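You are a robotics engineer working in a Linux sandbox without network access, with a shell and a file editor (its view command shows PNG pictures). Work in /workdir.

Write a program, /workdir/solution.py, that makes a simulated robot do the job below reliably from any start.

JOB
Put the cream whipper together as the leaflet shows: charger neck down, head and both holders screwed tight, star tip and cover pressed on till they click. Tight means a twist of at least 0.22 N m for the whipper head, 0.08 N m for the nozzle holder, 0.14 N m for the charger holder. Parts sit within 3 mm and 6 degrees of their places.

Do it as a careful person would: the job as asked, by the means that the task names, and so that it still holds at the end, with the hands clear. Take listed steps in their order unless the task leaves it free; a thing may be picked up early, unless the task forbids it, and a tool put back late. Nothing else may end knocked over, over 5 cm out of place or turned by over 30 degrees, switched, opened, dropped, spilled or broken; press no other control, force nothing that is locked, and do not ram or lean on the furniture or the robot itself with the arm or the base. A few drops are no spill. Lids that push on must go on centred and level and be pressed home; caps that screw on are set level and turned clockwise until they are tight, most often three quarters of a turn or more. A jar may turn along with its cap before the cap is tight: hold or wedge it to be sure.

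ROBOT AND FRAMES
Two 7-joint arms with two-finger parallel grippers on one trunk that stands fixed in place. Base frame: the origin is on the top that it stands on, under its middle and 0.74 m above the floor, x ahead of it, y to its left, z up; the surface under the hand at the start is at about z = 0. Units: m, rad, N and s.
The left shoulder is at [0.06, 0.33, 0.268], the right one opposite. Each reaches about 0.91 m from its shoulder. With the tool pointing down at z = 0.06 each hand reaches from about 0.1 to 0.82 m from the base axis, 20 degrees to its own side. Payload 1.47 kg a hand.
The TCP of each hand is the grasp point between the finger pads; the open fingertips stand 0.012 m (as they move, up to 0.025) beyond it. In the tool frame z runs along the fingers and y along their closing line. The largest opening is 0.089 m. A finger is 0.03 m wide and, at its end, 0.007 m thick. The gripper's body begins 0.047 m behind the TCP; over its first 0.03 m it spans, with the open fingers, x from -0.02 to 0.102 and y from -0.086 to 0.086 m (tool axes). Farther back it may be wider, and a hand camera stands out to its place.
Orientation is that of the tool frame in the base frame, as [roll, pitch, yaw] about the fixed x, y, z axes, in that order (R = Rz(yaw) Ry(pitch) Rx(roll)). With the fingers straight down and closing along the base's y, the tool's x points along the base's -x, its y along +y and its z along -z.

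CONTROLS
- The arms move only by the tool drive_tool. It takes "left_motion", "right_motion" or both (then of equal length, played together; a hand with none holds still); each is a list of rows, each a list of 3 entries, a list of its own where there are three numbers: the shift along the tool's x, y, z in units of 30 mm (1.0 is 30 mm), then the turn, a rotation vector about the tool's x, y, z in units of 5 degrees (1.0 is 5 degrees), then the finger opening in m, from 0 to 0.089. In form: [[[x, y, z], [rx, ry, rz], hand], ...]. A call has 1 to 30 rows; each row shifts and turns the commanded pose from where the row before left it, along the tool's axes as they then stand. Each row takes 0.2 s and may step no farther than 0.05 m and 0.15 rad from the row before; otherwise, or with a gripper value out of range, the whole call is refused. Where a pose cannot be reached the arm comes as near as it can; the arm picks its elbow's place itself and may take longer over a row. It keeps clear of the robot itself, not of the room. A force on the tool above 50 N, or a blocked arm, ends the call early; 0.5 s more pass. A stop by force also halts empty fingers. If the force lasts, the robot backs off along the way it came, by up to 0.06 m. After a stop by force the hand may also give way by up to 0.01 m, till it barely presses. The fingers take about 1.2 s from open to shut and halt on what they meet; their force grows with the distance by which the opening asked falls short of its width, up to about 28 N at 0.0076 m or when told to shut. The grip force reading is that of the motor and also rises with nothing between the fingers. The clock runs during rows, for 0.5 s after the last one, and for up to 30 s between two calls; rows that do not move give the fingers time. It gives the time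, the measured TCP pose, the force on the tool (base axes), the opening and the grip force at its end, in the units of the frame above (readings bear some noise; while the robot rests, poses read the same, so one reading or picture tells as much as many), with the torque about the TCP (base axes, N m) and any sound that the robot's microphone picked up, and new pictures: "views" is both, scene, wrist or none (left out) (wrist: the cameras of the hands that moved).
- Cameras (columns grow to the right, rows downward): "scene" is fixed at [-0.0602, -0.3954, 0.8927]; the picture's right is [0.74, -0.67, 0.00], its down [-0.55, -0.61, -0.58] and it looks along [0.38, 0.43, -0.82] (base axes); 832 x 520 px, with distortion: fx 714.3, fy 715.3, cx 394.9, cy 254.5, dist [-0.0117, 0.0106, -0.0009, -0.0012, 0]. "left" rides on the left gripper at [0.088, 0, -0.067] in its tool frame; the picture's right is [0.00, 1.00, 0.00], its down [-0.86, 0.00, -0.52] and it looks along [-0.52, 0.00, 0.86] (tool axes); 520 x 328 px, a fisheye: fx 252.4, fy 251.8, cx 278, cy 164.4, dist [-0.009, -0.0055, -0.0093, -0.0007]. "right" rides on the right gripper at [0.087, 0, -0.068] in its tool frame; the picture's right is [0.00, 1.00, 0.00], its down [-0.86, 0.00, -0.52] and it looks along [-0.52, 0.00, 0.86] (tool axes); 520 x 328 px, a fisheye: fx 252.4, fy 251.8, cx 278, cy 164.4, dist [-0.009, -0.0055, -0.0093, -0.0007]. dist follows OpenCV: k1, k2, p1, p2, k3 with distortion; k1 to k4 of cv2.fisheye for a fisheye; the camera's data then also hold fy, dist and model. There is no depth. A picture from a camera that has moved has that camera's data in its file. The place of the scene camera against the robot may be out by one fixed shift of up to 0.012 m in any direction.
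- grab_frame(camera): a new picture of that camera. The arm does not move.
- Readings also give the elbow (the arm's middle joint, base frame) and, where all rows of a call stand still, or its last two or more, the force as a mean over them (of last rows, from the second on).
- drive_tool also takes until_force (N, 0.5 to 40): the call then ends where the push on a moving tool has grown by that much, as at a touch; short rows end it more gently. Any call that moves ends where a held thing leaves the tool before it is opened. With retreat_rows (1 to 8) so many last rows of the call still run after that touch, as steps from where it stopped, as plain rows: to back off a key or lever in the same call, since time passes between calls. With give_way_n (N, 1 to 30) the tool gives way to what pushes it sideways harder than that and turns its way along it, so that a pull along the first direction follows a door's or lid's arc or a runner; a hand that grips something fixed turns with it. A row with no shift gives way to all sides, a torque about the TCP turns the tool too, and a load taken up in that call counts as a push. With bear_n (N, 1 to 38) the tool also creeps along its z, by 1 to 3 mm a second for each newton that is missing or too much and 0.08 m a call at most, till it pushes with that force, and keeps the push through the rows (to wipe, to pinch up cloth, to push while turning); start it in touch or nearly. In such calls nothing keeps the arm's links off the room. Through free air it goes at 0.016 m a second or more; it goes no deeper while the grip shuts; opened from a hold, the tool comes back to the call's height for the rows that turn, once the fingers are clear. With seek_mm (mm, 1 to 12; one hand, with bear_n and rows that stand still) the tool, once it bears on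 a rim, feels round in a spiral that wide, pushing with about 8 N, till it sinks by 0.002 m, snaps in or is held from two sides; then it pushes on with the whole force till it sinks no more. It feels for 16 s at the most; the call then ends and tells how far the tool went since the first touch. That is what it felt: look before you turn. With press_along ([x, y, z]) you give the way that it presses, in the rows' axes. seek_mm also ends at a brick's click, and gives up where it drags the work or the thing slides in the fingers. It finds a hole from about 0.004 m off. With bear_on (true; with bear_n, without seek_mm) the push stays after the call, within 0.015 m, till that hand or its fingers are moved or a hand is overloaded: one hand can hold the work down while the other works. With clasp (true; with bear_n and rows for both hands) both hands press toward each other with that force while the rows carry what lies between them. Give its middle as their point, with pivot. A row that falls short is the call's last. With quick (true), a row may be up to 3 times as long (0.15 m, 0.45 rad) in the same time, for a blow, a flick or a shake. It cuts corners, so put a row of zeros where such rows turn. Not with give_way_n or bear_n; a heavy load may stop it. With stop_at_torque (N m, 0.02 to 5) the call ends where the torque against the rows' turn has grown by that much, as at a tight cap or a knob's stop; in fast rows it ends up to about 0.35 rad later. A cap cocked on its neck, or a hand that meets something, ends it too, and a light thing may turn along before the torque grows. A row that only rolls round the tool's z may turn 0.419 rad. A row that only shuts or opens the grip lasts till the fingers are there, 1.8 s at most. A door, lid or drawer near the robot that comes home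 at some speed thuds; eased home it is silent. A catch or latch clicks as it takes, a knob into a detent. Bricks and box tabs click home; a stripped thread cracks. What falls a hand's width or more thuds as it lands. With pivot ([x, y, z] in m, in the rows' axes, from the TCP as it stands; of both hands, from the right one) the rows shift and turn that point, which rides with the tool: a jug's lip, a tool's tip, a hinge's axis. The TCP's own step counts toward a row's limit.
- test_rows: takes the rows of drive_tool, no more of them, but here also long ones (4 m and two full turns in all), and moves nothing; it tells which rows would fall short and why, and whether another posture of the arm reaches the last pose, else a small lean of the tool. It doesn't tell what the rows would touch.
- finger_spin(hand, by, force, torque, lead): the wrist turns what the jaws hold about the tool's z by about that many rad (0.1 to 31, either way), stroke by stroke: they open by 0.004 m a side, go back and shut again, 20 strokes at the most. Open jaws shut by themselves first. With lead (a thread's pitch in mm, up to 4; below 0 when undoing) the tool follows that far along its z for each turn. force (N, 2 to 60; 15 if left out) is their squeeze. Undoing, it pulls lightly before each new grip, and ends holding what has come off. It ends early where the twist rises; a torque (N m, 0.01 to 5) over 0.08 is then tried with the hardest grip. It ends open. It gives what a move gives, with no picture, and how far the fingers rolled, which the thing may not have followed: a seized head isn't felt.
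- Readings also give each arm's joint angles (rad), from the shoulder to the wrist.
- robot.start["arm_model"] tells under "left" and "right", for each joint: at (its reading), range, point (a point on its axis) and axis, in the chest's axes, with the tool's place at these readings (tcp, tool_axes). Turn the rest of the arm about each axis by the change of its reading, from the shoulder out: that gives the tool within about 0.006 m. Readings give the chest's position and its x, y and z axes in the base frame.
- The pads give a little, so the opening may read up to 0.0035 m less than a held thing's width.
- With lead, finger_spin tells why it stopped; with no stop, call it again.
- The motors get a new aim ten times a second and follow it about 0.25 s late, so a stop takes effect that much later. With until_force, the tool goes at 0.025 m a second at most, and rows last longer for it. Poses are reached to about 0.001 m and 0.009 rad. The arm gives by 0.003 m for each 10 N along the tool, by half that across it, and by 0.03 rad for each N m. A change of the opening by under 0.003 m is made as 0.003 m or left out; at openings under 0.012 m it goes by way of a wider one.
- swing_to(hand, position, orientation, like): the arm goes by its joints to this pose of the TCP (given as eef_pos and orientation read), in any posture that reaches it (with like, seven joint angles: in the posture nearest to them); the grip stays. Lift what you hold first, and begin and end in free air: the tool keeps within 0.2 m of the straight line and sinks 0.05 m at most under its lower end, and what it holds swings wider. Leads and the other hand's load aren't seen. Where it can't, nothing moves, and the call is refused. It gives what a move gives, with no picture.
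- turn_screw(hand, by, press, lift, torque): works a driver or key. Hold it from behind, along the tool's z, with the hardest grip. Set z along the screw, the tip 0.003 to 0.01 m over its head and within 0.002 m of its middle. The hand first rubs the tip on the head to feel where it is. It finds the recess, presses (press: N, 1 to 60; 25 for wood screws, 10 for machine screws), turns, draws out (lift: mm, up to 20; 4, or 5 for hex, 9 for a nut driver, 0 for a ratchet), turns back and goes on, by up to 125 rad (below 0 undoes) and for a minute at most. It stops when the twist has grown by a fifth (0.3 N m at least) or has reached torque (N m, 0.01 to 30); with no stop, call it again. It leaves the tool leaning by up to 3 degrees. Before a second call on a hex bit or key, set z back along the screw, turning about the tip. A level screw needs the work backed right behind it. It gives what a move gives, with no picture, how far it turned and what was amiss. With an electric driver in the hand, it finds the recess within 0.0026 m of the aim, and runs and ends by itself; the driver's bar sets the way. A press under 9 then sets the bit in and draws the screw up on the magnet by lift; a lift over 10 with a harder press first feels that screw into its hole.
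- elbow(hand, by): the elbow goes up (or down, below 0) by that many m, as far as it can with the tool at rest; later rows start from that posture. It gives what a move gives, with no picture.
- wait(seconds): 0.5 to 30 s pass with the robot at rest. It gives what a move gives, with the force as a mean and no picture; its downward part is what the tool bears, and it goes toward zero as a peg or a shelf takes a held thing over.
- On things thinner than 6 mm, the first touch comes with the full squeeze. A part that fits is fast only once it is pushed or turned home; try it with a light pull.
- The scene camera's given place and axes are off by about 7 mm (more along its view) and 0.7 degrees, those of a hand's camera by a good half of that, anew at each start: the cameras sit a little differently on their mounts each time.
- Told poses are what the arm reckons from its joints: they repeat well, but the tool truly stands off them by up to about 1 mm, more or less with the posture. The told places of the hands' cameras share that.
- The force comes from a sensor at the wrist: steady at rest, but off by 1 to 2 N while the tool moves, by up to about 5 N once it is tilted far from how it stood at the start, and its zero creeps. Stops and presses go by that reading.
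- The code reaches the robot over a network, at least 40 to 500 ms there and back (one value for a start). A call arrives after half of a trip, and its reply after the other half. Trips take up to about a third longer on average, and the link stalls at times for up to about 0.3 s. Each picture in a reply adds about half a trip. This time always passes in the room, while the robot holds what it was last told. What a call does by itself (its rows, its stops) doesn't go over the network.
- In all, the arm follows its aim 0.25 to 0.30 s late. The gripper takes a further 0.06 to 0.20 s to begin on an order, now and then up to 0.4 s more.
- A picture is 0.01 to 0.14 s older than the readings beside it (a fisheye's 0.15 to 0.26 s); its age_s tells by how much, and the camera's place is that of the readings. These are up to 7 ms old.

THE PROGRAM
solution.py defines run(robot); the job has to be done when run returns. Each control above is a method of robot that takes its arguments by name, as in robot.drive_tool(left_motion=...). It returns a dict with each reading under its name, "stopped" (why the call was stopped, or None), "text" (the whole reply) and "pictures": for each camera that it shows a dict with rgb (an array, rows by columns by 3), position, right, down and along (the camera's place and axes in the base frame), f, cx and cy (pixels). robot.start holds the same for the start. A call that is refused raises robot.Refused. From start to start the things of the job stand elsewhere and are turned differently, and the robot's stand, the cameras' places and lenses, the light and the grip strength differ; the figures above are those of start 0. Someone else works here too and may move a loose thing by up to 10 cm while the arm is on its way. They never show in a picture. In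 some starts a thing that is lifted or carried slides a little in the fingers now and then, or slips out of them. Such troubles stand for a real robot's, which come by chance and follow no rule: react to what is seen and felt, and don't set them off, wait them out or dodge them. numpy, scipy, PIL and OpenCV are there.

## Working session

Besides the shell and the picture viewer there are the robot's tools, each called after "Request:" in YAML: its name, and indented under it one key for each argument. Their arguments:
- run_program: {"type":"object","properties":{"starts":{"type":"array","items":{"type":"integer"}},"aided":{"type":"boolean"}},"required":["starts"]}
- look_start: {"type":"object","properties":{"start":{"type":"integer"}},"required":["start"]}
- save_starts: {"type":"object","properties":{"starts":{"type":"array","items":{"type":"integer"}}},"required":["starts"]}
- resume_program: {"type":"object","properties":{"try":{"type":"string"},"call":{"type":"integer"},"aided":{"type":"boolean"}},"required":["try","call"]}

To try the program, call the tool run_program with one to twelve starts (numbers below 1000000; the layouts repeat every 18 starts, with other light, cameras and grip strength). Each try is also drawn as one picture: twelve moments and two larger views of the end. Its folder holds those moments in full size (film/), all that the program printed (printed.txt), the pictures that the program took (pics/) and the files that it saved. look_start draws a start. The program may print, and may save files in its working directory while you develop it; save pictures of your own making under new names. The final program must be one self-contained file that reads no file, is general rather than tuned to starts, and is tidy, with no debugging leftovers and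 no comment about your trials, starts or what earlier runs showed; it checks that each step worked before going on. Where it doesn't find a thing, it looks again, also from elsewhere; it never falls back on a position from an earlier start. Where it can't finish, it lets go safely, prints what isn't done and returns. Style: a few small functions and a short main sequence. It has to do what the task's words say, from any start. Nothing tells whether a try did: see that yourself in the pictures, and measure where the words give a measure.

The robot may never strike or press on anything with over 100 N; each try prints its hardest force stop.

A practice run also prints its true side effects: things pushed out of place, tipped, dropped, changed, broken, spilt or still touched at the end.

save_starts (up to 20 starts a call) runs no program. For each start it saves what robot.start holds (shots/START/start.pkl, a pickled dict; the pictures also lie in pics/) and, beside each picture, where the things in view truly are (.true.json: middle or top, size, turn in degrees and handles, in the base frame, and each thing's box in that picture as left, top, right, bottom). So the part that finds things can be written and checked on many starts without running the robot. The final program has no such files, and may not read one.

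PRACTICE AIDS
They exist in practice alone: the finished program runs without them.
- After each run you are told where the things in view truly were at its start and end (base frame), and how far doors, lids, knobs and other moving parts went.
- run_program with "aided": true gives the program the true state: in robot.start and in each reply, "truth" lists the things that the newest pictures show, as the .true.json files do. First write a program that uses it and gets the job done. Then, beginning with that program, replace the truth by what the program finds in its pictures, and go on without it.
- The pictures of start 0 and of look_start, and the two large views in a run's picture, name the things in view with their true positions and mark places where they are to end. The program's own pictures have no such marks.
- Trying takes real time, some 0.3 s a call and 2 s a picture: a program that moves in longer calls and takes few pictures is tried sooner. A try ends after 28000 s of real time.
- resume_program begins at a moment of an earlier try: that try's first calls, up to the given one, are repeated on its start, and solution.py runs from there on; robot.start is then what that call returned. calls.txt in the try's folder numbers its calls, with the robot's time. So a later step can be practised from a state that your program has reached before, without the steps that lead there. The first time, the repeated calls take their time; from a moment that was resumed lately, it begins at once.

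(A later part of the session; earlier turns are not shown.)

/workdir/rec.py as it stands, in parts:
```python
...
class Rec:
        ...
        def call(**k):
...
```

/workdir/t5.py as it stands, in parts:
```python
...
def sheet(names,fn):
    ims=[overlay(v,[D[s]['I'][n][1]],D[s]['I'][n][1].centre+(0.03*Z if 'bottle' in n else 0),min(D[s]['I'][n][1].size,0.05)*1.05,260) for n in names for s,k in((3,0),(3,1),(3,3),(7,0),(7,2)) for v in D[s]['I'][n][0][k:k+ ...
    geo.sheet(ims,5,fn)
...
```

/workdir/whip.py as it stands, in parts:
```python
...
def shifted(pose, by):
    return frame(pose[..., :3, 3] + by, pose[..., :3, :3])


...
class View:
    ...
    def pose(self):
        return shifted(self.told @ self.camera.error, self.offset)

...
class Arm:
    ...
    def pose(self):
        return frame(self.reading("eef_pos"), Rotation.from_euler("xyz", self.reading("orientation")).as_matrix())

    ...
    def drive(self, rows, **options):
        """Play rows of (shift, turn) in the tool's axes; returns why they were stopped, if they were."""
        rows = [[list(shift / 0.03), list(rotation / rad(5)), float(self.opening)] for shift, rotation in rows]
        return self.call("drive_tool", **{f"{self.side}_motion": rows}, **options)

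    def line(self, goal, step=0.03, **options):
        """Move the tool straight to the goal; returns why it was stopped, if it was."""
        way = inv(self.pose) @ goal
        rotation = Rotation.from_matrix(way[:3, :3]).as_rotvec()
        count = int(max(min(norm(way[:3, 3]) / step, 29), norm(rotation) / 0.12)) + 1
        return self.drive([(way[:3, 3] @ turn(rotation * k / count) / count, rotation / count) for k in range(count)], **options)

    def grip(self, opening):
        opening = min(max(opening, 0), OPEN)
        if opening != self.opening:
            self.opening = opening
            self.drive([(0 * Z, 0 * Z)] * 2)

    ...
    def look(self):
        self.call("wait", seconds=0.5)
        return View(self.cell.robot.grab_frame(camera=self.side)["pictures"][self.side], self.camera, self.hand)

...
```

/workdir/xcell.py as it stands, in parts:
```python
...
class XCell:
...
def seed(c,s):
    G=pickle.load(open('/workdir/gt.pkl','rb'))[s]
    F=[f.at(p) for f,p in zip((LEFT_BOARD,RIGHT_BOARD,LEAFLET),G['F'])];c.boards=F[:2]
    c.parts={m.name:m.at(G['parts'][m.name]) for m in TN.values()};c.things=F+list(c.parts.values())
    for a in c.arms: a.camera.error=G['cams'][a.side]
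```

```bash
cd /workdir; cat src/f_handling.py; for f in ex1.py xcell.py rec.py solution.py dev.py data.py cal0.py; do echo "=== $f"; cat $f; done
```

```text
# ---------------------------------------------------------------- taking and placing

SPINS = frame(axes=turn(rad(np.arange(0, 360, 15))[:, None] * Z))


@functools.cache
def holds(solid):
    """Ways to hold a turned solid: (cost, lean from its axis, width in mm, tool pose in its frame)."""
    found = []
    for a, b in solid.sides:
        if a[0] == b[0] and b[1] - a[1] > 4 * MM:
            lean, aside, height = grid(rad(np.arange(-150, 151, 15)), np.arange(-9, 10, 3) * MM,
                                       np.arange(a[1] - 9 * MM, b[1] + 12 * MM, 2 * MM)).reshape(-1, 3).T
            tips = frame(np.c_[aside, 0 * aside, height], turn(lean[:, None] * Y) @ DOWN)
            line = place(inv(tips), spread(a[1] * Z, b[1] * Z, MM))
            touch = (np.abs(line[..., 0]) < 13.5 * MM) & (-38 * MM < line[..., 2]) & (line[..., 2] < -0.4 * MM)
            length = touch.sum(1)
            off_middle = np.abs((line[..., 0] * touch).sum(1)) / np.maximum(length, 1)
            cost = 0.25 * np.abs(lean) + 0.8 * (1 - np.minimum(length / 17, 1)) + 8 * off_middle + 15 * np.abs(aside - 0.006 * np.sin(-lean)) - 2 * height
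            tools = tips @ frame(-fingertip(2 * a[0]) * Z)
            found += [(cost[k], abs(lean[k]), 2 * a[0] / MM, tools[k]) for k in np.flatnonzero(length >= min(7, touch.shape[1] - 1))]
    return found


def room_for(tools, width, spare, things, within=0.012):
    """How much room the hand has at these poses, shut and opened by `spare` mm, and on its way up from them."""
    room = np.full(len(tools), within)
    for opening, lift in [(0, 0), (spare, 0), (spare, 0.015), (spare, 0.04), (spare, 0.075)]:
        free = room > 0
        if free.any():
            points = place(shifted(tools[free], lift * Z), gripper(round(width + opening)).surface[::2])
            room[free] = np.minimum(room[free], clearance(points, things, within))
    return room


def squared(part):
    """The pose of a turned part, turned about its axis so that its y is level."""
    return frame(part.pose[:3, 3], axes_from(part.axis, Z + 0.01 * X)) if len(part.solids) == 1 else part.pose


def grasps(cell, part, goals, upright):
    """Grasps with room both where the part is and at some of its goals: (cost, tool pose, width, opening, goals' tools)."""
    ground = [ROOM, *cell.boards]
    near = [thing for thing in (TRUNK, *cell.things) if thing is not part and thing not in ground]
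    tilt = np.arccos(np.clip(part.axis[2], -1, 1))
    ranked = [(cost + 0.5 * (lean - tilt) ** 2, lean, *rest) for cost, lean, *rest in holds(part.solids[0][0])]
    for cost, lean, width, hold in sorted(ranked, key=lambda hold: hold[0]):
        tools = squared(part) @ SPINS @ hold
        tools = tools[(tools[:, 2, 2] < -0.4) & (np.abs(tools[:, 2, 1]) < 0.13 + 0.2 * (abs(part.axis[2]) > 0.9))]
        tools = tools[clearance(place(tools, gripper(round(width)).surface[:230]), ground) > 0.8 * MM]
        if len(tools) and (lean == 0 or not upright):
            tools = tools[clearance(place(tools, gripper(round(width + 3)).surface), [part]) > 0.9 * MM]
            at_goal = room_for(goals @ hold, width, 7, ground + near, 3 * MM) if len(tools) else np.zeros(len(goals))
            ends = (goals @ hold)[at_goal > max(MM, 0.7 * at_goal.max())]
            for spare, haste in [(16, 0), (8, 0.15)] * bool(len(ends)):
                low, room = room_for(tools, width, spare, ground, 3 * MM), room_for(tools, width, spare, near)
                costs = cost + haste + 40 * (0.012 - room) + 100 * (6 * MM - low - at_goal.max()) + 2 * np.abs(tools[:, 2, 1])
                yield cost, [(costs[k], tools[k], width, width + spare, ends)
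                             for k in np.flatnonzero((low > 1.3 * MM) & (room > 2 * MM))]


def plan_grasp(cell, part, goals, upright=False):
    """The best (arm, tool pose, width, opening) to take the part and bring it to one of the goals, or None."""
    things, options = [ROOM, TRUNK, *cell.things], []
    for least, more in itertools.chain(grasps(cell, part, goals, upright), [(np.inf, [])]):
        options = sorted(options + more, key=lambda option: option[0])
        while options and (options[0][0] < least + 0.1 or len(options) > 150):
            batch, options = options[:16], options[16:]
            costs, tools = map(np.array, list(zip(*batch))[:2])
            strains = [np.maximum(*[arm.reach(shifted(tools, lift * Z), things)[1] for lift in (0, CRUISE)]) for arm in cell.arms]
            totals = costs + 0.15 * np.array(strains)
            for side, k in zip(*np.unravel_index(np.argsort(totals, None)[:6], totals.shape)):
                if np.isfinite(totals[side, k]) and cell.arms[side].reach(batch[k][4], things)[1].min() < 2.5:
                    return cell.arms[side], *batch[k][1:4]
    return None


def apart(angles, other):
    return np.abs((angles - other + np.pi) % (2 * np.pi) - np.pi)


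def bearing(vector):
    return np.arctan2(vector[..., 1], vector[..., 0])


def look_round(cell, target, count=3, distance=0.19):
    """Pictures of a place from above and from several sides, taken by the arm that has it easiest."""
    above = frame(target + 0.1 * Z, DOWN)[None]
    arm = min(cell.arms, key=lambda arm: arm.reach(above, [ROOM])[1][0] + 0.5 * norm(arm.pose[:3, 3] - target) + 9 * bool(arm.load))
    arm.other.park()
    arm.rise()
    arm.grip(OPEN)
    goals, choices = arm.viewpoints(target, rad(np.arange(0, 360, 20)), rad([58, 70, 46]), [distance, distance + 0.04], [0], [0, 0.3])
    costs = 2 * np.abs(choices[:, 1] - rad(58)) + 8 * choices[:, 2] + 0.5 * choices[:, 4]
    costs += 20 * np.maximum(CRUISE + 0.015 - goals[:, 2, 3], 0)
    views = []
    for _ in range(count):
        chosen = arm.go(goals, costs)
        costs = costs + np.maximum(rad(100) - apart(choices[:, 0], choices[chosen, 0]), 0)
        views.append(arm.look())
    return views


def watch(arm, target):
    """Bring the other hand's camera to where it sees the target from another side than this hand's does."""
    own = bearing((arm.pose @ arm.camera.mount)[:3, 3] - target)
    goals, choices = arm.other.viewpoints(target, own + rad(np.r_[-135:-44:15, 45:136:15]), rad([12, 24, 36]), [0.15, 0.18, 0.22],
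                                          rad([0, 90, -90, 180]), [-0.3, 0, 0.15])
    eyes = (goals @ arm.other.camera.mount)[:, :3, 3]
    sight = target + (eyes - target)[:, None] * np.linspace(0.12, 0.9, 25)[:, None]
    blocked = np.maximum(6 * MM - clearance(sight, [arm.hand, *arm.cell.things]), 0)
    costs = 0.6 * np.abs(apart(choices[:, 0], own) - rad(100)) + np.abs(choices[:, 1] - rad(22)) + 10 * choices[:, 2]
    arm.other.go(goals, costs + 0.5 * np.abs(choices[:, 4]) + 200 * blocked, 0.022)


def pick(cell, part, arm, tool, width, opening, squeeze):
    arm.other.park()
    arm.rise()
    arm.grip(opening * MM)
    arm.go(arm.raised(tool)[None], within=3 * MM)
    arm.line(shifted(tool, 0.012 * Z))
    if arm.line(tool, until_force=8):
        raise Trouble(f"the hand met something on its way down to the {part.name}")
    arm.grip((width - squeeze) * MM)
    held = inv(arm.pose) @ part.pose
    arm.load = part.at(held)
    cell.things.remove(part)
    arm.line(shifted(arm.pose, 0.012 * Z), step=0.004)
    arm.rise()
=== ex1.py
from xcell import *
from rec import *
def refit(c,p):
    V=look_round(c,p.centre);old=p.centre
    sl=LEVEL if p.axis[2]>0.999 else FREE
    m=fit(V,{p:sl},[t for t in c.things if t is not p],reaches=(6,3,2),drift=0.3*MM);print(p.name,'refit',m,(p.centre-old)*1e3,p.axis)
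def whole(c): return Thing('whipper',[(s,inv(c.seated[0].pose)@p.pose@at) for p in c.seated for s,at in p.solids],c.seated[0].pose)
def align(c,arm,host,at,hover,n=3,tag=''):
    for i in range(n):
        V=[arm.look(),arm.other.look()];held=arm.carried[0];W=whole(c);w0=W.pose;h0=held.pose
        others=[arm.hand,arm.other.hand]+[t for t in c.things if t not in c.seated]
        m=fit(V,{held:np.array([2,2,2,40,40,100*(held.name=='head')])*MM,W:LEVEL*[.3,.3,0,0,0,.2*(len(c.seated)>4)]+[0,0,0.5*MM,0,0,0]},others,reaches=(6,3,2) if i==0 else (3,2),drift=0.4*MM)
        for p in c.seated: p.pose=W.pose@inv(w0)@p.pose
        arm.load=held.at(inv(arm.pose)@held.pose)
        goal=(host.pose@at)[:3,3]+hover*Z
        rot=np.cross(held.axis,Z);err=goal-held.pose[:3,3]
        print(' align',held.name,np.round(m,2),'held moved',(held.centre-held.at(h0).centre)*1e3,'W',(W.pose-w0)[:3,3]*1e3,'err',err*1e3,'rot',np.degrees(rot),'inhand',arm.load.pose[:3,3]*1e3)
        geo.sheet([overlay(v,[held,W],(held.pose[:3,3]),0.05,500,others) for v in V],2,f'al_{held.name[:9].replace(" ","")}{tag}{i}.png')
        if norm(err[:2])<0.15*MM and norm(rot)<rad(0.5): break
        arm.line(twisted(arm.pose,np.r_[err,rot],held.pose[:3,3]))
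def bring(c,p,host,at,hover,squeeze=8,upright=False,plan_at=0):
    refit(c,p);goal=host.pose@at
    g=plan_grasp(c,p,shifted(goal,plan_at*Z)@SPINS,upright);arm=g[0];h=inv(p.pose)@g[1]@frame(fingertip(g[2]*MM)*Z)
    print('grasp',arm.side,g[2:],h[:3,3]*1e3,h[:3,2]);pick(c,p,*g,squeeze)
    tools=frame(goal[:3,3])@SPINS@inv(arm.load.pose)
    room=room_for(shifted(tools,plan_at*Z),g[2],7,c.things,3*MM);tools=tools[room>0.7*room.max()]
    k=arm.go(shifted(tools,(hover+0.02)*Z),within=3*MM);arm.line(shifted(tools[k],hover*Z))
    watch(arm,goal[:3,3]+(hover-0.003)*Z);align(c,arm,host,at,hover)
    return arm
def release(c,arm,p,spare=7,z=None,lift=0.06):
    held=arm.carried[0];p.pose=frame(held.pose[:3,3],axes_from(Z,held.pose[:3,0]));print(' let go at',p.pose[:3,3]*1e3)
    arm.grip(arm.reading('opening')+spare*MM);arm.load=None
    if z is not None: p.pose[2,3]=z
    arm.line(shifted(arm.pose,lift*Z));c.things.append(p)
    if p not in c.seated: c.seated.append(p)
def check(c,arm,p,tag=''):
    V=[arm.look(),arm.other.look()];p0=p.pose;others=[arm.hand,arm.other.hand]+[t for t in c.things if t is not p]
    m=fit(V,{p:FREE*[.2,.2,.4,.1,.1,.1]},others,reaches=(8,4,2),drift=0.3*MM);print(' check',p.name,m,(p.pose-p0)[:3,3]*1e3,'z',p.pose[2,3]*1e3,p.axis)
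    geo.sheet([overlay(v,c.seated,p.centre,0.07,500,[arm.hand]) for v in V],2,f'ck_{p.name[:9].replace(" ","")}{tag}.png')
=== xcell.py
import sys; sys.path.insert(0,'/workdir')
from dev import *
import pickle,traceback
class XCell:
    def __init__(s,robot,start=None):
        s.robot=robot;s.state=robot.start;s.things=[];s.P=[]
        if start is not None:
            import types
            s0=pickle.load(open(f'/workdir/shots/{start}/start.pkl','rb'));s.robot=types.SimpleNamespace(start=s0);s.state=s0
        s.arms=[Arm(s,h) for h in('left','right')];s.robot=robot;s.state=robot.start
    def shot(s,arm,tag=''):
        v=arm.look();s.P.append(dict(tag=tag,h=arm.side,T=arm.pose,pic=v.lens,r={k:x for k,x in s.state.items() if k not in('pictures','arm_model')}));return v
    def save(s): pickle.dump(s.P,open('data.pkl','wb'));sys.stdout.flush()
def which_start():
    import os;return int(os.getcwd().split('start')[-1].split('_')[0])
def seed(c,s):
    G=pickle.load(open('/workdir/gt.pkl','rb'))[s]
    F=[f.at(p) for f,p in zip((LEFT_BOARD,RIGHT_BOARD,LEAFLET),G['F'])];c.boards=F[:2]
    c.parts={m.name:m.at(G['parts'][m.name]) for m in TN.values()};c.things=F+list(c.parts.values())
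    for a in c.arms: a.camera.error=G['cams'][a.side]
=== rec.py
# development wrapper: logs every call, keeps pictures, makes checkpoints
import pickle,sys,time,numpy as np
class Rec:
    def __init__(s,robot,n=0):
        s.r=robot;s.start=robot.start;s.Refused=robot.Refused;s.n=n;s.verbose=True;s.log=[]
    def __getattr__(s,name):
        f=getattr(s.r,name)
        def call(**k):
            s.n+=1
            try: r=f(**k)
            except s.Refused as e: print(f'  #{s.n} {name} REFUSED {e}');raise
            s.log.append((name,k,r))
            if name not in('swing_to','wait','grab_frame') or r.get('stopped'):
                h=k.get('hand') or ('left' if 'left_motion' in k else 'right')
                opt={a:(np.round(b,2).tolist() if np.ndim(b) else b) for a,b in k.items() if 'motion' not in a and a not in('hand','like','position','orientation')}
                known=('time','left_','right_','chest','joint','left joints allow','right joints allow')
                extra=' / '.join(l for l in r['text'].split('\n') if l.strip() and not l.startswith(known))
                if opt or extra or s.verbose: print(f"  #{s.n} {r['time']:.0f}s {name[:6]} {h[0]} {opt or ''} p{np.round(np.array(r[h+'_eef_pos'])*1e3,1)} F{np.round(r[h+'_ft_force'],1)} Mz{r[h+'_ft_torque'][2]:.3f} o{r[h+'_opening']*1e3:.1f} g{r[h+'_gripper_force']:.0f} j7 {r[h+'_joint angles'][6]:.2f} {extra[:400]}")
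            return r
        return call
def checkpoint(c,name,**more):
    rb=c.robot;c.robot=None;pickle.dump((c,rb.n,more),open(f'ck_{name}.pkl','wb'));c.robot=rb;print('CHECKPOINT',name,rb.n,flush=True)
def restore(robot,fn):
    c,n,more=pickle.load(open(fn,'rb'));c.robot=Rec(robot,n);return c,more
=== solution.py
import sys; sys.path.insert(0,'/workdir')
from ex1 import *
def tr(c,n): return [(t['centre'],t['size'],t['tilt']) for t in c.robot.log[-1][2]['truth'] if n in t['name']]
def run(robot):
    sys.stdout=open('log.txt','w');c=XCell(robot,1);seed(c,1);c.robot=Rec(robot);L,R=c.arms;L.opening=0.075;P=c.parts
    try:
        ims=[];L.rise()
        p=P['sleeve'];L.grip(0.018);A=L.pose[:3,:3]
        T=frame(p.pose[:3,3]+(0.035+fingertip(0.007))*Z+A[:,1]*0.0262,A);L.line(L.raised(T));L.line(T,until_force=5);ims.append(L.look().lens['rgb'])
        L.grip(0);ims.append(L.look().lens['rgb']);L.line(shifted(L.pose,0.03*Z),step=0.006);ims.append(L.look().lens['rgb']);print(tr(c,'sleeve'))
        L.call('wait',seconds=5);L.look();print(tr(c,'sleeve'))
        L.line(shifted(L.pose,-0.03*Z),until_force=3);L.grip(0.018);L.rise()
        p=P['gasket'];L.grip(0.056);T=frame(p.pose[:3,3]+(-0.001+fingertip(0.042))*Z,A);L.go(L.raised(T)[None],within=0.003);L.line(T,until_force=5)
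        for o in (41,38,34):
            L.grip(o*MM);ims.append(L.look().lens['rgb'])
            L.line(shifted(L.pose,0.015*Z),step=0.004);ims.append(L.look().lens['rgb']);print(tr(c,'gasket'))
            L.call('wait',seconds=5);ims.append(L.look().lens['rgb']);print(tr(c,'gasket'))
            L.line(T,until_force=3);L.grip(0.05)
        geo.sheet([i[110:,130:430] for i in ims],3,'s.png',1.3)
    except Exception: traceback.print_exc(file=sys.stdout)
    sys.stdout.flush()
=== dev.py
from whip import *
from data import *
import geo,time
np.set_printoptions(precision=2,suppress=True,linewidth=200)
def views_of(P,cams=None):
    cams=cams or {q['h']:Camera(q['pic'],q['T']) for q in P}
    return [View(q['pic'],cams[q['h']],gripper(round(1000*q['r'][q['h']+'_opening']) if 'r' in q else 89).at(q['T'])) for q in P],cams
def overlay(view,things,c=None,half=None,n=400,others=(),gamma=0.7):
    rgb=(255*(view.lens['rgb']/255.)**gamma).astype(np.uint8)
    if c is None: k=2;o=np.zeros(2);im=cv2.resize(rgb,None,fx=2,fy=2,interpolation=cv2.INTER_CUBIC);f=lambda p:(p+0.5)*2-0.5
    else:
        pc=view.pixel(np.array(c,float));k=n/2/(half*252/norm(view.eye-c))
        M=np.array([[k,0,n/2-k*pc[0]],[0,k,n/2-k*pc[1]]]);im=cv2.warpAffine(rgb,M,(n,n),flags=cv2.INTER_CUBIC);f=lambda p:p*k+M[:,2]
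    for t in things:
        e=Edges(view,t,[o for o in (*things,*others) if o is not t],2)
        for p,m in zip(f(e.pixels),e.match()):
            cv2.circle(im,tuple(np.round(p*16).astype(int)),14,(0,255,0) if m>0.4 else (255,0,255),-1,cv2.LINE_AA,4)
    return im
def furniture_truth(s):
    t=truth(s);out=[]
    for th in(LEFT_BOARD,RIGHT_BOARD): out.append(th.at(frame(t[th.name]['centre'][:2]+[0],turn(Z*rad(t[th.name]['yaw']+90)))))
    l=t['leaflet'];out.append(LEAFLET.at(frame(l['centre'][:2]+[0],turn(Z*rad(l['yaw']+90)))@mm(-96.5)))
    return out
TN={'whipper bottle':BOTTLE,'grip sleeve':SLEEVE,'measuring tube':TUBE,'gasket':GASKET,'whipper head':HEAD,'valve piston':PISTON,'nozzle holder':NOZZLE_HOLDER,'cream charger':CHARGER,'charger holder':CHARGER_HOLDER,'star tip':TIP,'tip cover':COVER}
=== data.py
import pickle,json,glob,numpy as np
def survey(s): return pickle.load(open(glob.glob(f'/workdir/runs/00[67]_start{s}/data.pkl')[0],'rb'))
def truth(s):
    d={}
    for t in json.load(open(f'/workdir/shots/{s}/pics/000_scene.true.json'))['things']:
        n=t['name']
        if n=='drying board': n='left board' if t['size'][2]<0.03 else 'right board'
        d[n]=t
    return d
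=== cal0.py
from dev import *
def calibrate(s):
    V,cams=views_of(survey(s)); F=furniture_truth(s)
    fit(V,{F[0]:LEVEL,F[1]:LEVEL,F[2]:FREE},reaches=(14,8,4),mounts=1)
    for v in V: v.__dict__.pop('clear',None)
    m=fit(V,{F[0]:LEVEL,F[1]:LEVEL,F[2]:FREE},reaches=(3,2),mounts=1)
    return V,cams,F,m
if __name__=='__main__':
    V,cams,F,m=calibrate(0);print(m,[c.error[:3,3]*1e3 for c in cams.values()])
    ims=[]
    for v in (V[0],V[8]):
        im=overlay(v,F);c=cv2.resize((v.clear>0).astype(np.uint8),None,fx=2,fy=2)
        cs,_=cv2.findContours(c,cv2.RETR_LIST,cv2.CHAIN_APPROX_NONE);cv2.drawContours(im,cs,-1,(0,255,255),1);ims.append(im)
    geo.sheet(ims,1,'v/a.png')
```

```bash
cd /workdir; ls runs | tail -12; ls runs/012_start1; cat runs/012_start1/log.txt; cat geo.py; cat shots/1/pics/000_scene.true.json | head -c 3500
```

```text
007_start14
007_start15
007_start16
007_start17
007_start9
008_start0
009_start1
009_start3
009_start7
010_start1
011_start1
012_start1
calls.txt
film
film.png
log.txt
pics
printed.txt
s.png
solution.py
  #1 22s drive_ l  p[473.8 204.3 112. ] F[0.2 0.  0.5] Mz0.000 o74.9 g0 j7 1.07 
  #2 23s drive_ l  p[473.8 204.4 112.5] F[-0.2  0.1  0.6] Mz0.000 o17.9 g0 j7 1.07 
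  #3 24s drive_ l  p[494.2 184.8 120.2] F[0.2 0.  0.4] Mz0.000 o17.9 g0 j7 1.10 
  #4 27s drive_ l {'until_force': 5} p[492.7 185.4  68.6] F[ 0.3 -0.3  0.6] Mz0.000 o17.9 g0 j7 1.08 
  #7 30s drive_ l  p[492.8 185.4  68.9] F[ 0.1 -0.2  0.6] Mz0.010 o7.3 g28 j7 1.09 
  #10 32s drive_ l  p[493.2 185.1  99.1] F[-0.2 -0.1 -0.2] Mz-0.010 o7.3 g28 j7 1.09 
[([0.475, 0.203, 0.061], [0.059, 0.059, 0.045], 0)]
[([0.475, 0.204, 0.062], [0.059, 0.059, 0.045], 0)]
  #16 42s drive_ l {'until_force': 3} p[492.8 185.2  69. ] F[0.  0.2 0.1] Mz0.000 o7.3 g28 j7 1.09 
  #17 44s drive_ l  p[492.6 185.3  68.9] F[0.2 0.1 0.4] Mz0.000 o17.9 g0 j7 1.09 
  #18 44s drive_ l  p[492.1 185.4 119.9] F[-0.2  0.4  0. ] Mz0.000 o18.5 g0 j7 1.10 
  #19 46s drive_ l  p[492.3 185.3 120. ] F[-0.2  0.1  0. ] Mz0.000 o55.9 g0 j7 1.10 
  #21 51s drive_ l {'until_force': 5} p[420.1 293.7  41.6] F[-0.1  0.1  0.2] Mz0.000 o55.9 g0 j7 0.88 
  #22 52s drive_ l  p[420.  293.7  41.5] F[-0.1  0.   0.2] Mz0.000 o42.1 g1 j7 0.88 
  #25 55s drive_ l  p[420.1 293.5  56.6] F[0.3 0.2 0.2] Mz0.000 o41.1 g0 j7 0.89 
[([0.419, 0.294, 0.022], [0.043, 0.043, 0.005], 0)]
[([0.419, 0.294, 0.022], [0.043, 0.043, 0.005], 0)]
  #31 64s drive_ l {'until_force': 3} p[420.2 293.7  46.7] F[-0.1  0.3  0.6] Mz-0.010 o41.1 g0 j7 0.88 stopped in row 1 (left hand): the force on the tool changed by as much as was asked; the commanded pose now lies on the row's line, as far along as the tool got
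  #32 65s drive_ l  p[420.1 293.7  46.6] F[-0.1 -0.4  0.3] Mz0.000 o50.4 g0 j7 0.88 
  #33 67s drive_ l  p[420.  293.8  46.8] F[-1.   1.   1.2] Mz0.000 o38.5 g1 j7 0.88 
  #36 69s drive_ l  p[419.6 293.6  61.7] F[0.3 0.2 0. ] Mz-0.010 o38.5 g0 j7 0.90 
[([0.415, 0.294, 0.023], [0.043, 0.043, 0.005], 16)]
[([0.415, 0.294, 0.023], [0.043, 0.043, 0.005], 16)]
  #42 79s drive_ l {'until_force': 3} p[420.4 294.6  44.6] F[0.2 0.2 0.1] Mz0.000 o38.5 g0 j7 0.88 stopped in row 1 (left hand): the force on the tool changed by as much as was asked; the commanded pose now lies on the row's line, as far along as the tool got
  #43 80s drive_ l  p[421.3 293.5  45.8] F[0.3 0.  0. ] Mz-0.010 o50.4 g0 j7 0.88 
  #44 82s drive_ l  p[421.3 293.5  45.8] F[0.  0.2 0.1] Mz-0.010 o34.3 g0 j7 0.89 
  #47 84s drive_ l  p[421.1 294.   60.5] F[-0.2  0.1  0.3] Mz-0.010 o34.3 g0 j7 0.90 
[([0.414, 0.297, 0.021], [0.043, 0.043, 0.005], 27)]
[([0.414, 0.297, 0.021], [0.043, 0.043, 0.005], 27)]
  #53 94s drive_ l {'until_force': 3} p[419.9 293.3  43.3] F[-0.2  0.3  0.7] Mz0.000 o34.3 g0 j7 0.88 stopped in row 1 (left hand): the force on the tool changed by as much as was asked; the commanded pose now lies on the row's line, as far along as the tool got
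  #54 95s drive_ l  p[419.9 293.3  43.2] F[-0.1  0.2  0.1] Mz0.000 o50.4 g0 j7 0.88 
import numpy as np, cv2, pickle
def camT(p):
    T=np.eye(4);T[:3,:3]=np.array([p['right'],p['down'],p['along']]).T;T[:3,3]=p['position'];return T
def proj_cam(p,X):
    r=np.hypot(X[...,0],X[...,1]);th=np.arctan2(r,X[...,2]);k=p['dist'];t2=th*th
    d=th*(1+t2*(k[0]+t2*(k[1]+t2*(k[2]+t2*k[3]))))/np.maximum(r,1e-12)
    return np.stack([p['f']*X[...,0]*d+p['cx'],p['fy']*X[...,1]*d+p['cy']],-1)
def proj(p,X,C=None):
    C=camT(p) if C is None else C
    return proj_cam(p,(np.asarray(X)-C[:3,3])@C[:3,:3])
def rect(p,c,half,n=400,up=(0,0,1),C=None):
    C=camT(p) if C is None else C
    z=np.array(c)-C[:3,3];z/=np.linalg.norm(z);y=-np.array(up,float);y-=z*(y@z);y/=np.linalg.norm(y);x=np.cross(y,z)
    g=np.linspace(-half,half,n);X=np.array(c)+g[None,:,None]*x+g[:,None,None]*y
    uv=proj(p,X,C).astype(np.float32)
    return cv2.remap(p['rgb'],uv[...,0],uv[...,1],cv2.INTER_CUBIC)
def sheet(ims,cols,fn,gain=1.0):
    h,w=ims[0].shape[:2];rows=(len(ims)+cols-1)//cols
    W=np.zeros((rows*h,cols*w,3),np.uint8)
    for i,m in enumerate(ims): W[i//cols*h:i//cols*h+h,i%cols*w:i%cols*w+w]=m
    cv2.imwrite(fn,np.clip(W[...,::-1]*float(gain),0,255).astype(np.uint8))
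{"time_s": 0.0, "things": [{"name": "whipper bottle", "centre": [0.321, 0.056, 0.059], "size": [0.058, 0.058, 0.118], "yaw": -78.0, "tilt": 0, "foot_top_z": [0.0, 0.118], "box": [329, 212, 361, 260]}, {"name": "grip sleeve", "centre": [0.474, 0.204, 0.032], "size": [0.059, 0.059, 0.045], "yaw": -178.0, "tilt": 0, "foot_top_z": [0.009, 0.054], "box": [233, 174, 267, 211]}, {"name": "measuring tube", "centre": [0.224, 0.198, 0.034], "size": [0.042, 0.042, 0.049], "yaw": 117.0, "tilt": 0, "foot_top_z": [0.009, 0.058], "box": [274, 295, 297, 320]}, {"name": "gasket", "centre": [0.42, 0.294, 0.022], "size": [0.043, 0.043, 0.005], "yaw": 85.0, "tilt": 0, "foot_top_z": [0.019, 0.024], "box": [204, 221, 225, 243]}, {"name": "valve piston", "centre": [0.235, -0.183, 0.028], "size": [0.01, 0.01, 0.038], "yaw": -86.0, "tilt": 0, "foot_top_z": [0.009, 0.047], "box": [474, 239, 482, 250]}, {"name": "cream charger", "centre": [0.234, -0.277, 0.033], "size": [0.018, 0.018, 0.065], "yaw": 122.0, "tilt": 0, "foot_top_z": [0.0, 0.065], "box": [518, 221, 531, 238]}, {"name": "whipper head", "centre": [0.376, 0.217, 0.038], "size": [0.058, 0.079, 0.057], "yaw": 98.0, "tilt": 0, "foot_top_z": [0.009, 0.066], "box": [237, 219, 272, 259]}, {"name": "nozzle holder", "centre": [0.474, -0.107, 0.021], "size": [0.023, 0.023, 0.038], "yaw": 138.0, "tilt": 90, "foot_top_z": [0.009, 0.032], "box": [394, 140, 411, 161]}, {"name": "charger holder", "centre": [0.301, -0.212, 0.024], "size": [0.03, 0.03, 0.07], "yaw": -171.0, "tilt": 90, "foot_top_z": [0.009, 0.039], "box": [465, 192, 494, 230]}, {"name": "star tip", "centre": [0.403, -0.074, 0.017], "size": [0.02, 0.019, 0.036], "yaw": -108.0, "tilt": 99, "foot_top_z": [0.005, 0.029], "box": [391, 177, 402, 196]}, {"name": "tip cover", "centre": [0.465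, -0.249, 0.019], "size": [0.02, 0.02, 0.029], "yaw": -97.0, "tilt": 90, "foot_top_z": [0.009, 0.029], "box": [460, 130, 476, 143]}, {"name": "drying board", "centre": [0.347, -0.159, 0.019], "size": [0.2, 0.27, 0.037], "yaw": -89.0, "tilt": 0, "foot_top_z": [0.0, 0.037], "box": [377, 132, 517, 278]}, {"name": "leaflet", "centre": [0.63, 0.03, 0.133], "size": [0.42, 0.193, 0.265], "yaw": -90.0, "tilt": 0, "foot_top_z": [0.0, 0.265], "box": [200, -21, 426, 177]}, {"name": "drying board", "centre": [0.361, 0.248, 0.012], "size": [0.2, 0.27, 0.023], "yaw": -95.0, "tilt": 0, "foot_top_z": [0.0, 0.023], "box": [193, 183, 309, 333]}]}
```

View /workdir/runs/012_start1/s.png

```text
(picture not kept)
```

View /workdir/start0/pics/000_scene.png

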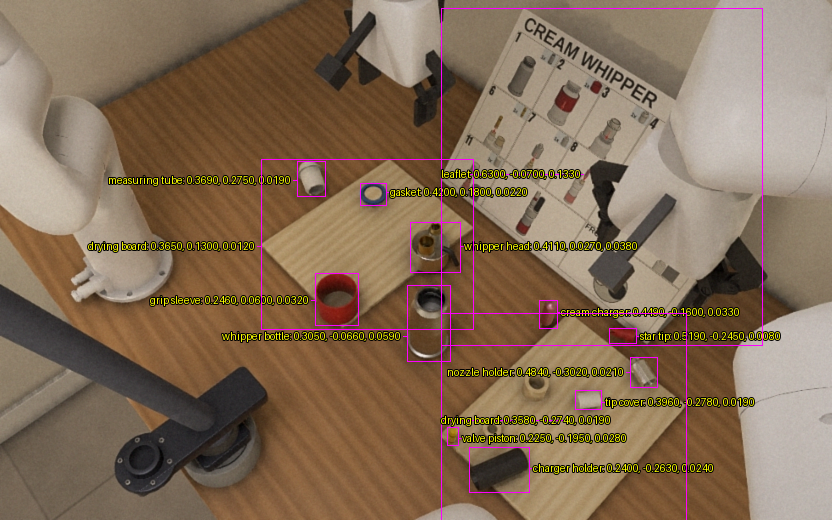

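```bash
cd /workdir; sed -n 1,30p runs/012_start1/calls.txt | cut -c1-150; cat > solution.py <<'E'
import sys; sys.path.insert(0,'/workdir')
from ex1 import *
def tr(c,n): return [(t['centre'],t['size'],t['tilt']) for t in c.robot.log[-1][2]['truth'] if n in t['name']]
def run(robot):
    sys.stdout=open('log.txt','w');c=XCell(robot,1);seed(c,1);c.robot=Rec(robot);L,R=c.arms;L.opening=0.056;P=c.parts
    try:
        ims=[];T=L.pose
        for o in (39.5,38,36,33,28):
            L.grip(o*MM);ims.append(L.look().lens['rgb'])
            L.line(shifted(L.pose,0.015*Z),step=0.004);ims.append(L.look().lens['rgb']);print(o,tr(c,'gasket'))
            L.call('wait',seconds=5);ims.append(L.look().lens['rgb']);t=tr(c,'gasket');print(t)
            if t[0][0][2]>0.03: L.line(T,until_force=3);L.grip(0.056)
            else: L.grip(0.056);L.line(T,until_force=3)
        geo.sheet([i[130:,150:410] for i in ims],3,'s.png',1.3)
    except Exception: traceback.print_exc(file=sys.stdout)
    sys.stdout.flush()
E
```

```text
1 2.4 s swing_to
2 3.9 s swing_to
3 5.6 s swing_to
4 6.6 s wait
5 6.7 s grab_frame
6 9.5 s swing_to
7 10.6 s wait
8 10.6 s grab_frame
9 13.4 s swing_to
10 14.4 s wait
11 14.5 s grab_frame
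12 17.5 s drive_tool
13 18.4 s swing_to
14 19.4 s drive_tool
15 20.5 s drive_tool
16 21.5 s drive_tool
17 23.3 s drive_tool
18 24.1 s drive_tool
19 26.8 s drive_tool
20 27.8 s wait
21 27.9 s grab_frame
22 29.5 s drive_tool
23 30.6 s wait
24 30.6 s grab_frame
25 32.5 s drive_tool
26 33.5 s wait
27 33.6 s grab_frame
28 39.2 s wait
29 40.2 s wait
30 40.3 s grab_frame
```

Request:
resume_program:
  try: "012_start1"
  call: 36
  aided: true

```text
start 1: the program ran to its end; ended at 123 s after 55 calls; force stops 0; side effects: none; picture: runs/013_start1/film.png
truly, at the start (base frame, m): whipper bottle middle [0.321, 0.056, 0.059], turned -78.0 degrees; grip sleeve middle [0.474, 0.204, 0.032], turned -178.0 degrees; measuring tube middle [0.224, 0.198, 0.034], turned 117.0 degrees; gasket middle [0.42, 0.294, 0.022], turned 85.0 degrees; valve piston middle [0.235, -0.183, 0.028], turned -86.0 degrees; cream charger middle [0.234, -0.277, 0.033], turned 122.0 degrees; whipper head middle [0.376, 0.217, 0.038], turned 98.0 degrees; nozzle holder middle [0.474, -0.107, 0.021], turned 138.0 degrees; charger holder middle [0.301, -0.212, 0.024], turned -171.0 degrees; star tip middle [0.403, -0.074, 0.017], turned -108.0 degrees; tip cover middle [0.465, -0.249, 0.019], turned -97.0 degrees; drying board middle [0.347, -0.159, 0.019], turned -89.0 degrees; leaflet middle [0.63, 0.03, 0.133], turned -90.0 degrees; drying board middle [0.361, 0.248, 0.012], turned -95.0 degrees
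truly, at the end (base frame, m): whipper bottle middle [0.321, 0.056, 0.059], turned -78.0 degrees; grip sleeve middle [0.471, 0.203, 0.032], turned -180.0 degrees; measuring tube middle [0.22, 0.201, 0.034], turned 117.0 degrees; gasket middle [0.417, 0.296, 0.023], turned 92.0 degrees; valve piston middle [0.235, -0.183, 0.028], turned -86.0 degrees; cream charger middle [0.234, -0.277, 0.033], turned 122.0 degrees; whipper head middle [0.372, 0.217, 0.038], turned 97.0 degrees; nozzle holder middle [0.474, -0.107, 0.021], turned 138.0 degrees; charger holder middle [0.301, -0.212, 0.024], turned -171.0 degrees; star tip middle [0.403, -0.074, 0.017], turned -108.0 degrees; tip cover middle [0.465, -0.249, 0.019], turned -97.0 degrees; drying board middle [0.358, 0.249, 0.012], turned -96.0 degrees; leaflet middle [0.63, 0.03, 0.133], turned -90.0 degrees
```

```bash
cd /workdir; cat runs/013_start1/log.txt | cut -c1-170
```

```text
  #1 52s drive_ l  p[419.8 293.5  41.4] F[-0.2  0.   0.3] Mz0.000 o42.1 g6 j7 0.88 
  #4 55s drive_ l  p[420.6 293.3  54.2] F[-0.5  0.3  0.7] Mz0.000 o39.3 g0 j7 0.89 stopped in row 4 (left hand): the held thing left the tool; the commanded pose is now t
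39.5 [([0.42, 0.293, 0.022], [0.043, 0.043, 0.005], 0)]
[([0.42, 0.293, 0.022], [0.043, 0.043, 0.005], 0)]
  #10 64s drive_ l  p[420.4 293.3  53.9] F[0.  0.2 0.4] Mz0.000 o55.9 g0 j7 0.89 
  #11 65s drive_ l {'until_force': 3} p[419.9 293.5  41.5] F[-0.2  0.1  0.5] Mz0.000 o55.9 g0 j7 0.88 
  #12 67s drive_ l  p[419.9 293.6  41.6] F[-0.3  0.   0.5] Mz-0.010 o42.1 g11 j7 0.88 
  #15 69s drive_ l  p[420.3 293.3  53.8] F[0.2 0.  0.4] Mz-0.010 o37.7 g0 j7 0.89 stopped in row 4 (left hand): the held thing left the tool; the commanded pose is now th
38 [([0.42, 0.293, 0.022], [0.043, 0.043, 0.005], 0)]
[([0.42, 0.293, 0.022], [0.043, 0.043, 0.005], 0)]
  #21 78s drive_ l  p[420.2 293.3  53.7] F[ 0.2 -0.2  0.2] Mz0.000 o55.6 g0 j7 0.89 
  #22 79s drive_ l {'until_force': 3} p[419.5 293.6  41.1] F[ 0.1 -0.1  0.3] Mz-0.010 o55.6 g0 j7 0.87 
  #23 81s drive_ l  p[419.5 293.6  41.2] F[-0.2  0.   0.7] Mz0.000 o41.1 g15 j7 0.87 
  #26 84s drive_ l  p[419.8 293.3  56.2] F[-0.3  0.2  0.2] Mz-0.010 o35.6 g0 j7 0.89 stopped in row 4 (left hand): the held thing left the tool; the commanded pose is now
36 [([0.419, 0.294, 0.022], [0.043, 0.043, 0.005], 0)]
[([0.419, 0.294, 0.022], [0.043, 0.043, 0.005], 0)]
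  #32 93s drive_ l  p[419.7 293.3  55.9] F[-0.1  0.3  0.2] Mz-0.010 o55.6 g0 j7 0.89 
  #33 94s drive_ l {'until_force': 3} p[420.3 293.4  41.7] F[0.2 0.  0.2] Mz-0.010 o55.6 g0 j7 0.88 
  #34 96s drive_ l  p[420.3 293.4  41.7] F[0.  0.  0.3] Mz0.000 o41.1 g22 j7 0.88 
  #37 98s drive_ l  p[420.4 293.1  53. ] F[-0.1  0.1  0.2] Mz0.000 o33.3 g0 j7 0.89 stopped in row 4 (left hand): the held thing left the tool; the commanded pose is now 
33 [([0.42, 0.293, 0.034], [0.043, 0.043, 0.005], 11)]
[([0.42, 0.293, 0.034], [0.043, 0.043, 0.005], 11)]
  #43 108s drive_ l {'until_force': 3} p[420.  292.9  43.5] F[0.3 0.  0.6] Mz0.000 o32.8 g0 j7 0.88 stopped in row 1 (left hand): the force on the tool changed by as much
  #44 109s drive_ l  p[420.1 292.8  43.5] F[0.  0.3 0.2] Mz0.000 o55.9 g0 j7 0.88 
  #45 110s drive_ l  p[420.1 292.8  43.5] F[ 0.1 -0.1  0.5] Mz0.000 o41.1 g29 j7 0.88 
  #48 113s drive_ l  p[420.1 293.8  56.8] F[0.  0.3 0. ] Mz-0.010 o28.1 g0 j7 0.89 stopped in row 4 (left hand): the held thing left the tool; the commanded pose is now t
28 [([0.417, 0.296, 0.023], [0.043, 0.043, 0.005], 8)]
[([0.417, 0.296, 0.023], [0.043, 0.043, 0.005], 8)]
  #54 122s drive_ l  p[420.  293.8  56.7] F[ 0.   0.4 -0.3] Mz-0.010 o55.9 g0 j7 0.89 
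  #55 123s drive_ l {'until_force': 3} p[420.5 293.8  41.7] F[-0.1  0.5  0.2] Mz0.000 o55.9 g0 j7 0.87 
```

View /workdir/runs/013_start1/s.png

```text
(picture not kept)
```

```bash
cd /workdir; cat > solution.py <<'E'
import sys; sys.path.insert(0,'/workdir')
from ex1 import *
def tr(c,n): return [(t['centre'],t['size'],t['tilt']) for t in c.robot.log[-1][2]['truth'] if n in t['name']]
def run(robot):
    sys.stdout=open('log.txt','w');c=XCell(robot,1);seed(c,1);c.robot=Rec(robot);c.robot.verbose=False;L,R=c.arms;L.opening=0.056;P=c.parts
    try:
        ims=[];T=L.pose
        for o,dz in ((37,0),(37,2.5),(37,-8)):
            L.line(shifted(T,dz*MM*Z));L.grip(o*MM)
            for k in range(6):
                if k: L.drive([(-Z*1.5*MM,0*Z)])
                L.call('wait',seconds=1);s=dict(c.state)
                ims.append(L.look().lens['rgb']);print(o,dz,'z %.1f'%(L.pose[2,3]*1e3),s['left_ft_force'],s['left_opening'],s['left_gripper_force'],tr(c,'gasket'),tr(c,'board')[-1][0])
            L.line(shifted(T,dz*MM*Z),until_force=3);L.grip(0.056)
        geo.sheet([i[150:290,190:370] for i in ims],6,'s.png',1.3)
    except Exception: traceback.print_exc(file=sys.stdout)
    sys.stdout.flush()
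E
```

```text
(no output)
```

Request:
resume_program:
  try: "012_start1"
  call: 36
  aided: true

```text
start 1: the program ran to its end; ended at 126 s after 81 calls; force stops 0; side effects: none; picture: runs/014_start1/film.png
truly, at the start (base frame, m): whipper bottle middle [0.321, 0.056, 0.059], turned -78.0 degrees; grip sleeve middle [0.474, 0.204, 0.032], turned -178.0 degrees; measuring tube middle [0.224, 0.198, 0.034], turned 117.0 degrees; gasket middle [0.42, 0.294, 0.022], turned 85.0 degrees; valve piston middle [0.235, -0.183, 0.028], turned -86.0 degrees; cream charger middle [0.234, -0.277, 0.033], turned 122.0 degrees; whipper head middle [0.376, 0.217, 0.038], turned 98.0 degrees; nozzle holder middle [0.474, -0.107, 0.021], turned 138.0 degrees; charger holder middle [0.301, -0.212, 0.024], turned -171.0 degrees; star tip middle [0.403, -0.074, 0.017], turned -108.0 degrees; tip cover middle [0.465, -0.249, 0.019], turned -97.0 degrees; drying board middle [0.347, -0.159, 0.019], turned -89.0 degrees; leaflet middle [0.63, 0.03, 0.133], turned -90.0 degrees; drying board middle [0.361, 0.248, 0.012], turned -95.0 degrees
truly, at the end (base frame, m): whipper bottle middle [0.321, 0.056, 0.059], turned -78.0 degrees; grip sleeve middle [0.475, 0.203, 0.032], turned -179.0 degrees; measuring tube middle [0.224, 0.198, 0.034], turned 117.0 degrees; gasket middle [0.42, 0.294, 0.022], turned 90.0 degrees; valve piston middle [0.235, -0.183, 0.028], turned -86.0 degrees; cream charger middle [0.234, -0.277, 0.033], turned 122.0 degrees; whipper head middle [0.376, 0.217, 0.038], turned 98.0 degrees; nozzle holder middle [0.474, -0.107, 0.021], turned 138.0 degrees; charger holder middle [0.301, -0.212, 0.024], turned -171.0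 degrees; star tip middle [0.403, -0.074, 0.017], turned -108.0 degrees; tip cover middle [0.465, -0.249, 0.019], turned -97.0 degrees; drying board middle [0.361, 0.248, 0.012], turned -95.0 degrees; leaflet middle [0.63, 0.03, 0.133], turned -90.0 degrees
```

```bash
cd /workdir; cat runs/014_start1/log.txt | cut -c1-170
```

```text
37 0 z 41.7 [-0.1, 0.3, 0.3] 0.0421 13.9 [([0.42, 0.294, 0.022], [0.043, 0.043, 0.005], 0)] [0.361, 0.248, 0.012]
37 0 z 43.9 [-0.4, 0.0, 0.2] 0.0421 13.0 [([0.42, 0.294, 0.023], [0.043, 0.043, 0.005], 0)] [0.361, 0.248, 0.012]
37 0 z 44.7 [-0.4, 0.0, 0.0] 0.0411 11.8 [([0.42, 0.294, 0.023], [0.043, 0.043, 0.005], 0)] [0.361, 0.248, 0.012]
37 0 z 47.6 [-0.9, 0.8, 2.3] 0.0369 2.2 [([0.42, 0.292, 0.024], [0.043, 0.043, 0.005], 7)] [0.361, 0.248, 0.012]
  #18 68s drive_ l  p[419.4 293.8  48.1] F[-1.8  1.6  1.8] Mz-0.010 o36.4 g1 j7 0.88 stopped in row 1 (left hand): the held thing left the tool; the commanded pose is now
37 0 z 48.1 [0.2, 0.4, 0.3] 0.0364 0.4 [([0.421, 0.292, 0.023], [0.043, 0.043, 0.005], 6)] [0.361, 0.248, 0.012]
37 0 z 48.9 [0.1, 0.5, 0.2] 0.0364 0.0 [([0.421, 0.292, 0.023], [0.043, 0.043, 0.005], 5)] [0.361, 0.248, 0.012]
  #26 75s drive_ l {'until_force': 3} p[419.6 294.   47.8] F[-0.5  0.2  1. ] Mz-0.010 o36.4 g0 j7 0.88 stopped in row 1 (left hand): the force on the tool changed by as m
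37 2.5 z 44.2 [-0.2, -0.1, 0.1] 0.0411 11.9 [([0.42, 0.293, 0.022], [0.043, 0.043, 0.005], 1)] [0.361, 0.248, 0.012]
37 2.5 z 45.4 [-0.2, 0.0, 0.0] 0.0411 11.5 [([0.42, 0.293, 0.023], [0.043, 0.043, 0.005], 1)] [0.361, 0.248, 0.012]
37 2.5 z 47.9 [0.4, 0.1, 1.7] 0.0369 1.5 [([0.422, 0.292, 0.023], [0.043, 0.043, 0.005], 4)] [0.362, 0.247, 0.012]
  #41 89s drive_ l  p[419.8 292.9  48. ] F[0.4 0.  0.9] Mz0.010 o36.9 g1 j7 0.88 stopped in row 1 (left hand): the held thing left the tool; the commanded pose is now the
37 2.5 z 48.0 [-0.1, 0.2, 0.7] 0.0369 1.0 [([0.422, 0.292, 0.023], [0.043, 0.043, 0.005], 4)] [0.362, 0.247, 0.012]
37 2.5 z 48.8 [-0.1, 0.0, 0.2] 0.0364 0.0 [([0.422, 0.292, 0.022], [0.043, 0.043, 0.005], 0)] [0.362, 0.247, 0.012]
37 2.5 z 51.1 [-0.1, 0.3, 0.2] 0.0364 0.1 [([0.422, 0.292, 0.022], [0.043, 0.043, 0.005], 0)] [0.362, 0.247, 0.012]
  #53 100s drive_ l {'until_force': 3} p[420.2 292.8  48.1] F[-0.6  0.2  1.3] Mz-0.010 o36.4 g0 j7 0.88 stopped in row 1 (left hand): the force on the tool changed by as 
37 -8 z 32.9 [0.6, -0.8, 0.7] 0.0408 10.5 [([0.42, 0.294, 0.022], [0.043, 0.043, 0.005], 1)] [0.362, 0.248, 0.012]
37 -8 z 34.5 [0.0, -0.1, 0.4] 0.0408 10.9 [([0.42, 0.294, 0.023], [0.043, 0.043, 0.005], 1)] [0.362, 0.248, 0.012]
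37 -8 z 36.5 [0.2, 0.1, -0.1] 0.0411 10.8 [([0.42, 0.294, 0.024], [0.043, 0.043, 0.005], 3)] [0.361, 0.248, 0.012]
37 -8 z 37.4 [0.3, 0.1, 0.0] 0.0411 10.8 [([0.42, 0.294, 0.024], [0.043, 0.043, 0.005], 4)] [0.361, 0.248, 0.012]
37 -8 z 39.7 [-0.2, 0.1, 0.2] 0.0411 11.3 [([0.42, 0.294, 0.024], [0.043, 0.043, 0.005], 4)] [0.361, 0.248, 0.012]
37 -8 z 40.3 [-0.5, 0.1, 0.4] 0.0411 11.1 [([0.42, 0.294, 0.023], [0.043, 0.043, 0.005], 3)] [0.361, 0.248, 0.012]
  #80 124s drive_ l {'until_force': 3} p[419.4 294.   39.3] F[ 0.   0.4 -0.1] Mz0.000 o41.1 g11 j7 0.87 stopped in row 1 (left hand): the force on the tool changed by as 
```

View /workdir/runs/014_start1/s.png

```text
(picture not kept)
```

```bash
cd /workdir; cat > solution.py <<'E'
import sys; sys.path.insert(0,'/workdir')
from ex1 import *
def tr(c,n): return [(t['centre'],t['tilt']) for t in c.robot.log[-1][2]['truth'] if n in t['name']]
def run(robot):
    sys.stdout=open('log.txt','w');c=XCell(robot,1);seed(c,1);c.robot=Rec(robot);c.robot.verbose=False;L,R=c.arms;L.opening=0.056;P=c.parts
    try:
        ims=[];T=L.pose
        for o,st in ((40,25),(38,25),(38,5),(35,25),(31,25)):
            L.line(shifted(T,-7.5*MM*Z));L.grip(o*MM)
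            L.line(shifted(L.pose,0.024*Z),step=st*MM)
            for k in range(2):
                L.call('wait',seconds=1+10*k);s=dict(c.state)
                ims.append(L.look().lens['rgb']);t=tr(c,'gasket');print(o,st,'z %.1f'%(L.pose[2,3]*1e3),s['left_ft_force'],s['left_opening'],s['left_gripper_force'],t,tr(c,'board')[-1][0])
            if t[0][0][2]>0.027: L.line(shifted(L.pose,(0.0245-t[0][0][2])*Z),until_force=3)
            L.grip(0.056);ims.append(L.look().lens['rgb']);print('  put',tr(c,'gasket'))
        geo.sheet([i[150:290,190:370] for i in ims],6,'s.png',1.3)
    except Exception: traceback.print_exc(file=sys.stdout)
    sys.stdout.flush()
E
```

```text
(no output)
```

Request:
resume_program:
  try: "012_start1"
  call: 36
  aided: true

```text
start 1: the program ran to its end; ended at 160 s after 61 calls; force stops 0; side effects: none; picture: runs/015_start1/film.png
truly, at the start (base frame, m): whipper bottle middle [0.321, 0.056, 0.059], turned -78.0 degrees; grip sleeve middle [0.474, 0.204, 0.032], turned -178.0 degrees; measuring tube middle [0.224, 0.198, 0.034], turned 117.0 degrees; gasket middle [0.42, 0.294, 0.022], turned 85.0 degrees; valve piston middle [0.235, -0.183, 0.028], turned -86.0 degrees; cream charger middle [0.234, -0.277, 0.033], turned 122.0 degrees; whipper head middle [0.376, 0.217, 0.038], turned 98.0 degrees; nozzle holder middle [0.474, -0.107, 0.021], turned 138.0 degrees; charger holder middle [0.301, -0.212, 0.024], turned -171.0 degrees; star tip middle [0.403, -0.074, 0.017], turned -108.0 degrees; tip cover middle [0.465, -0.249, 0.019], turned -97.0 degrees; drying board middle [0.347, -0.159, 0.019], turned -89.0 degrees; leaflet middle [0.63, 0.03, 0.133], turned -90.0 degrees; drying board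 middle [0.361, 0.248, 0.012], turned -95.0 degrees
truly, at the end (base frame, m): whipper bottle middle [0.321, 0.056, 0.059], turned -78.0 degrees; grip sleeve middle [0.474, 0.206, 0.032], turned -178.0 degrees; measuring tube middle [0.224, 0.201, 0.034], turned 116.0 degrees; gasket middle [0.421, 0.295, 0.022], turned 89.0 degrees; valve piston middle [0.235, -0.183, 0.028], turned -86.0 degrees; cream charger middle [0.234, -0.277, 0.033], turned 122.0 degrees; whipper head middle [0.375, 0.216, 0.038], turned 98.0 degrees; nozzle holder middle [0.474, -0.107, 0.021], turned 138.0 degrees; charger holder middle [0.301, -0.212, 0.024], turned -171.0 degrees; star tip middle [0.403, -0.074, 0.017], turned -108.0 degrees; tip cover middle [0.465, -0.249, 0.019], turned -97.0 degrees; drying board middle [0.362, 0.251, 0.012], turned -95.0 degrees; leaflet middle [0.63, 0.03, 0.133], turned -90.0 degrees
```

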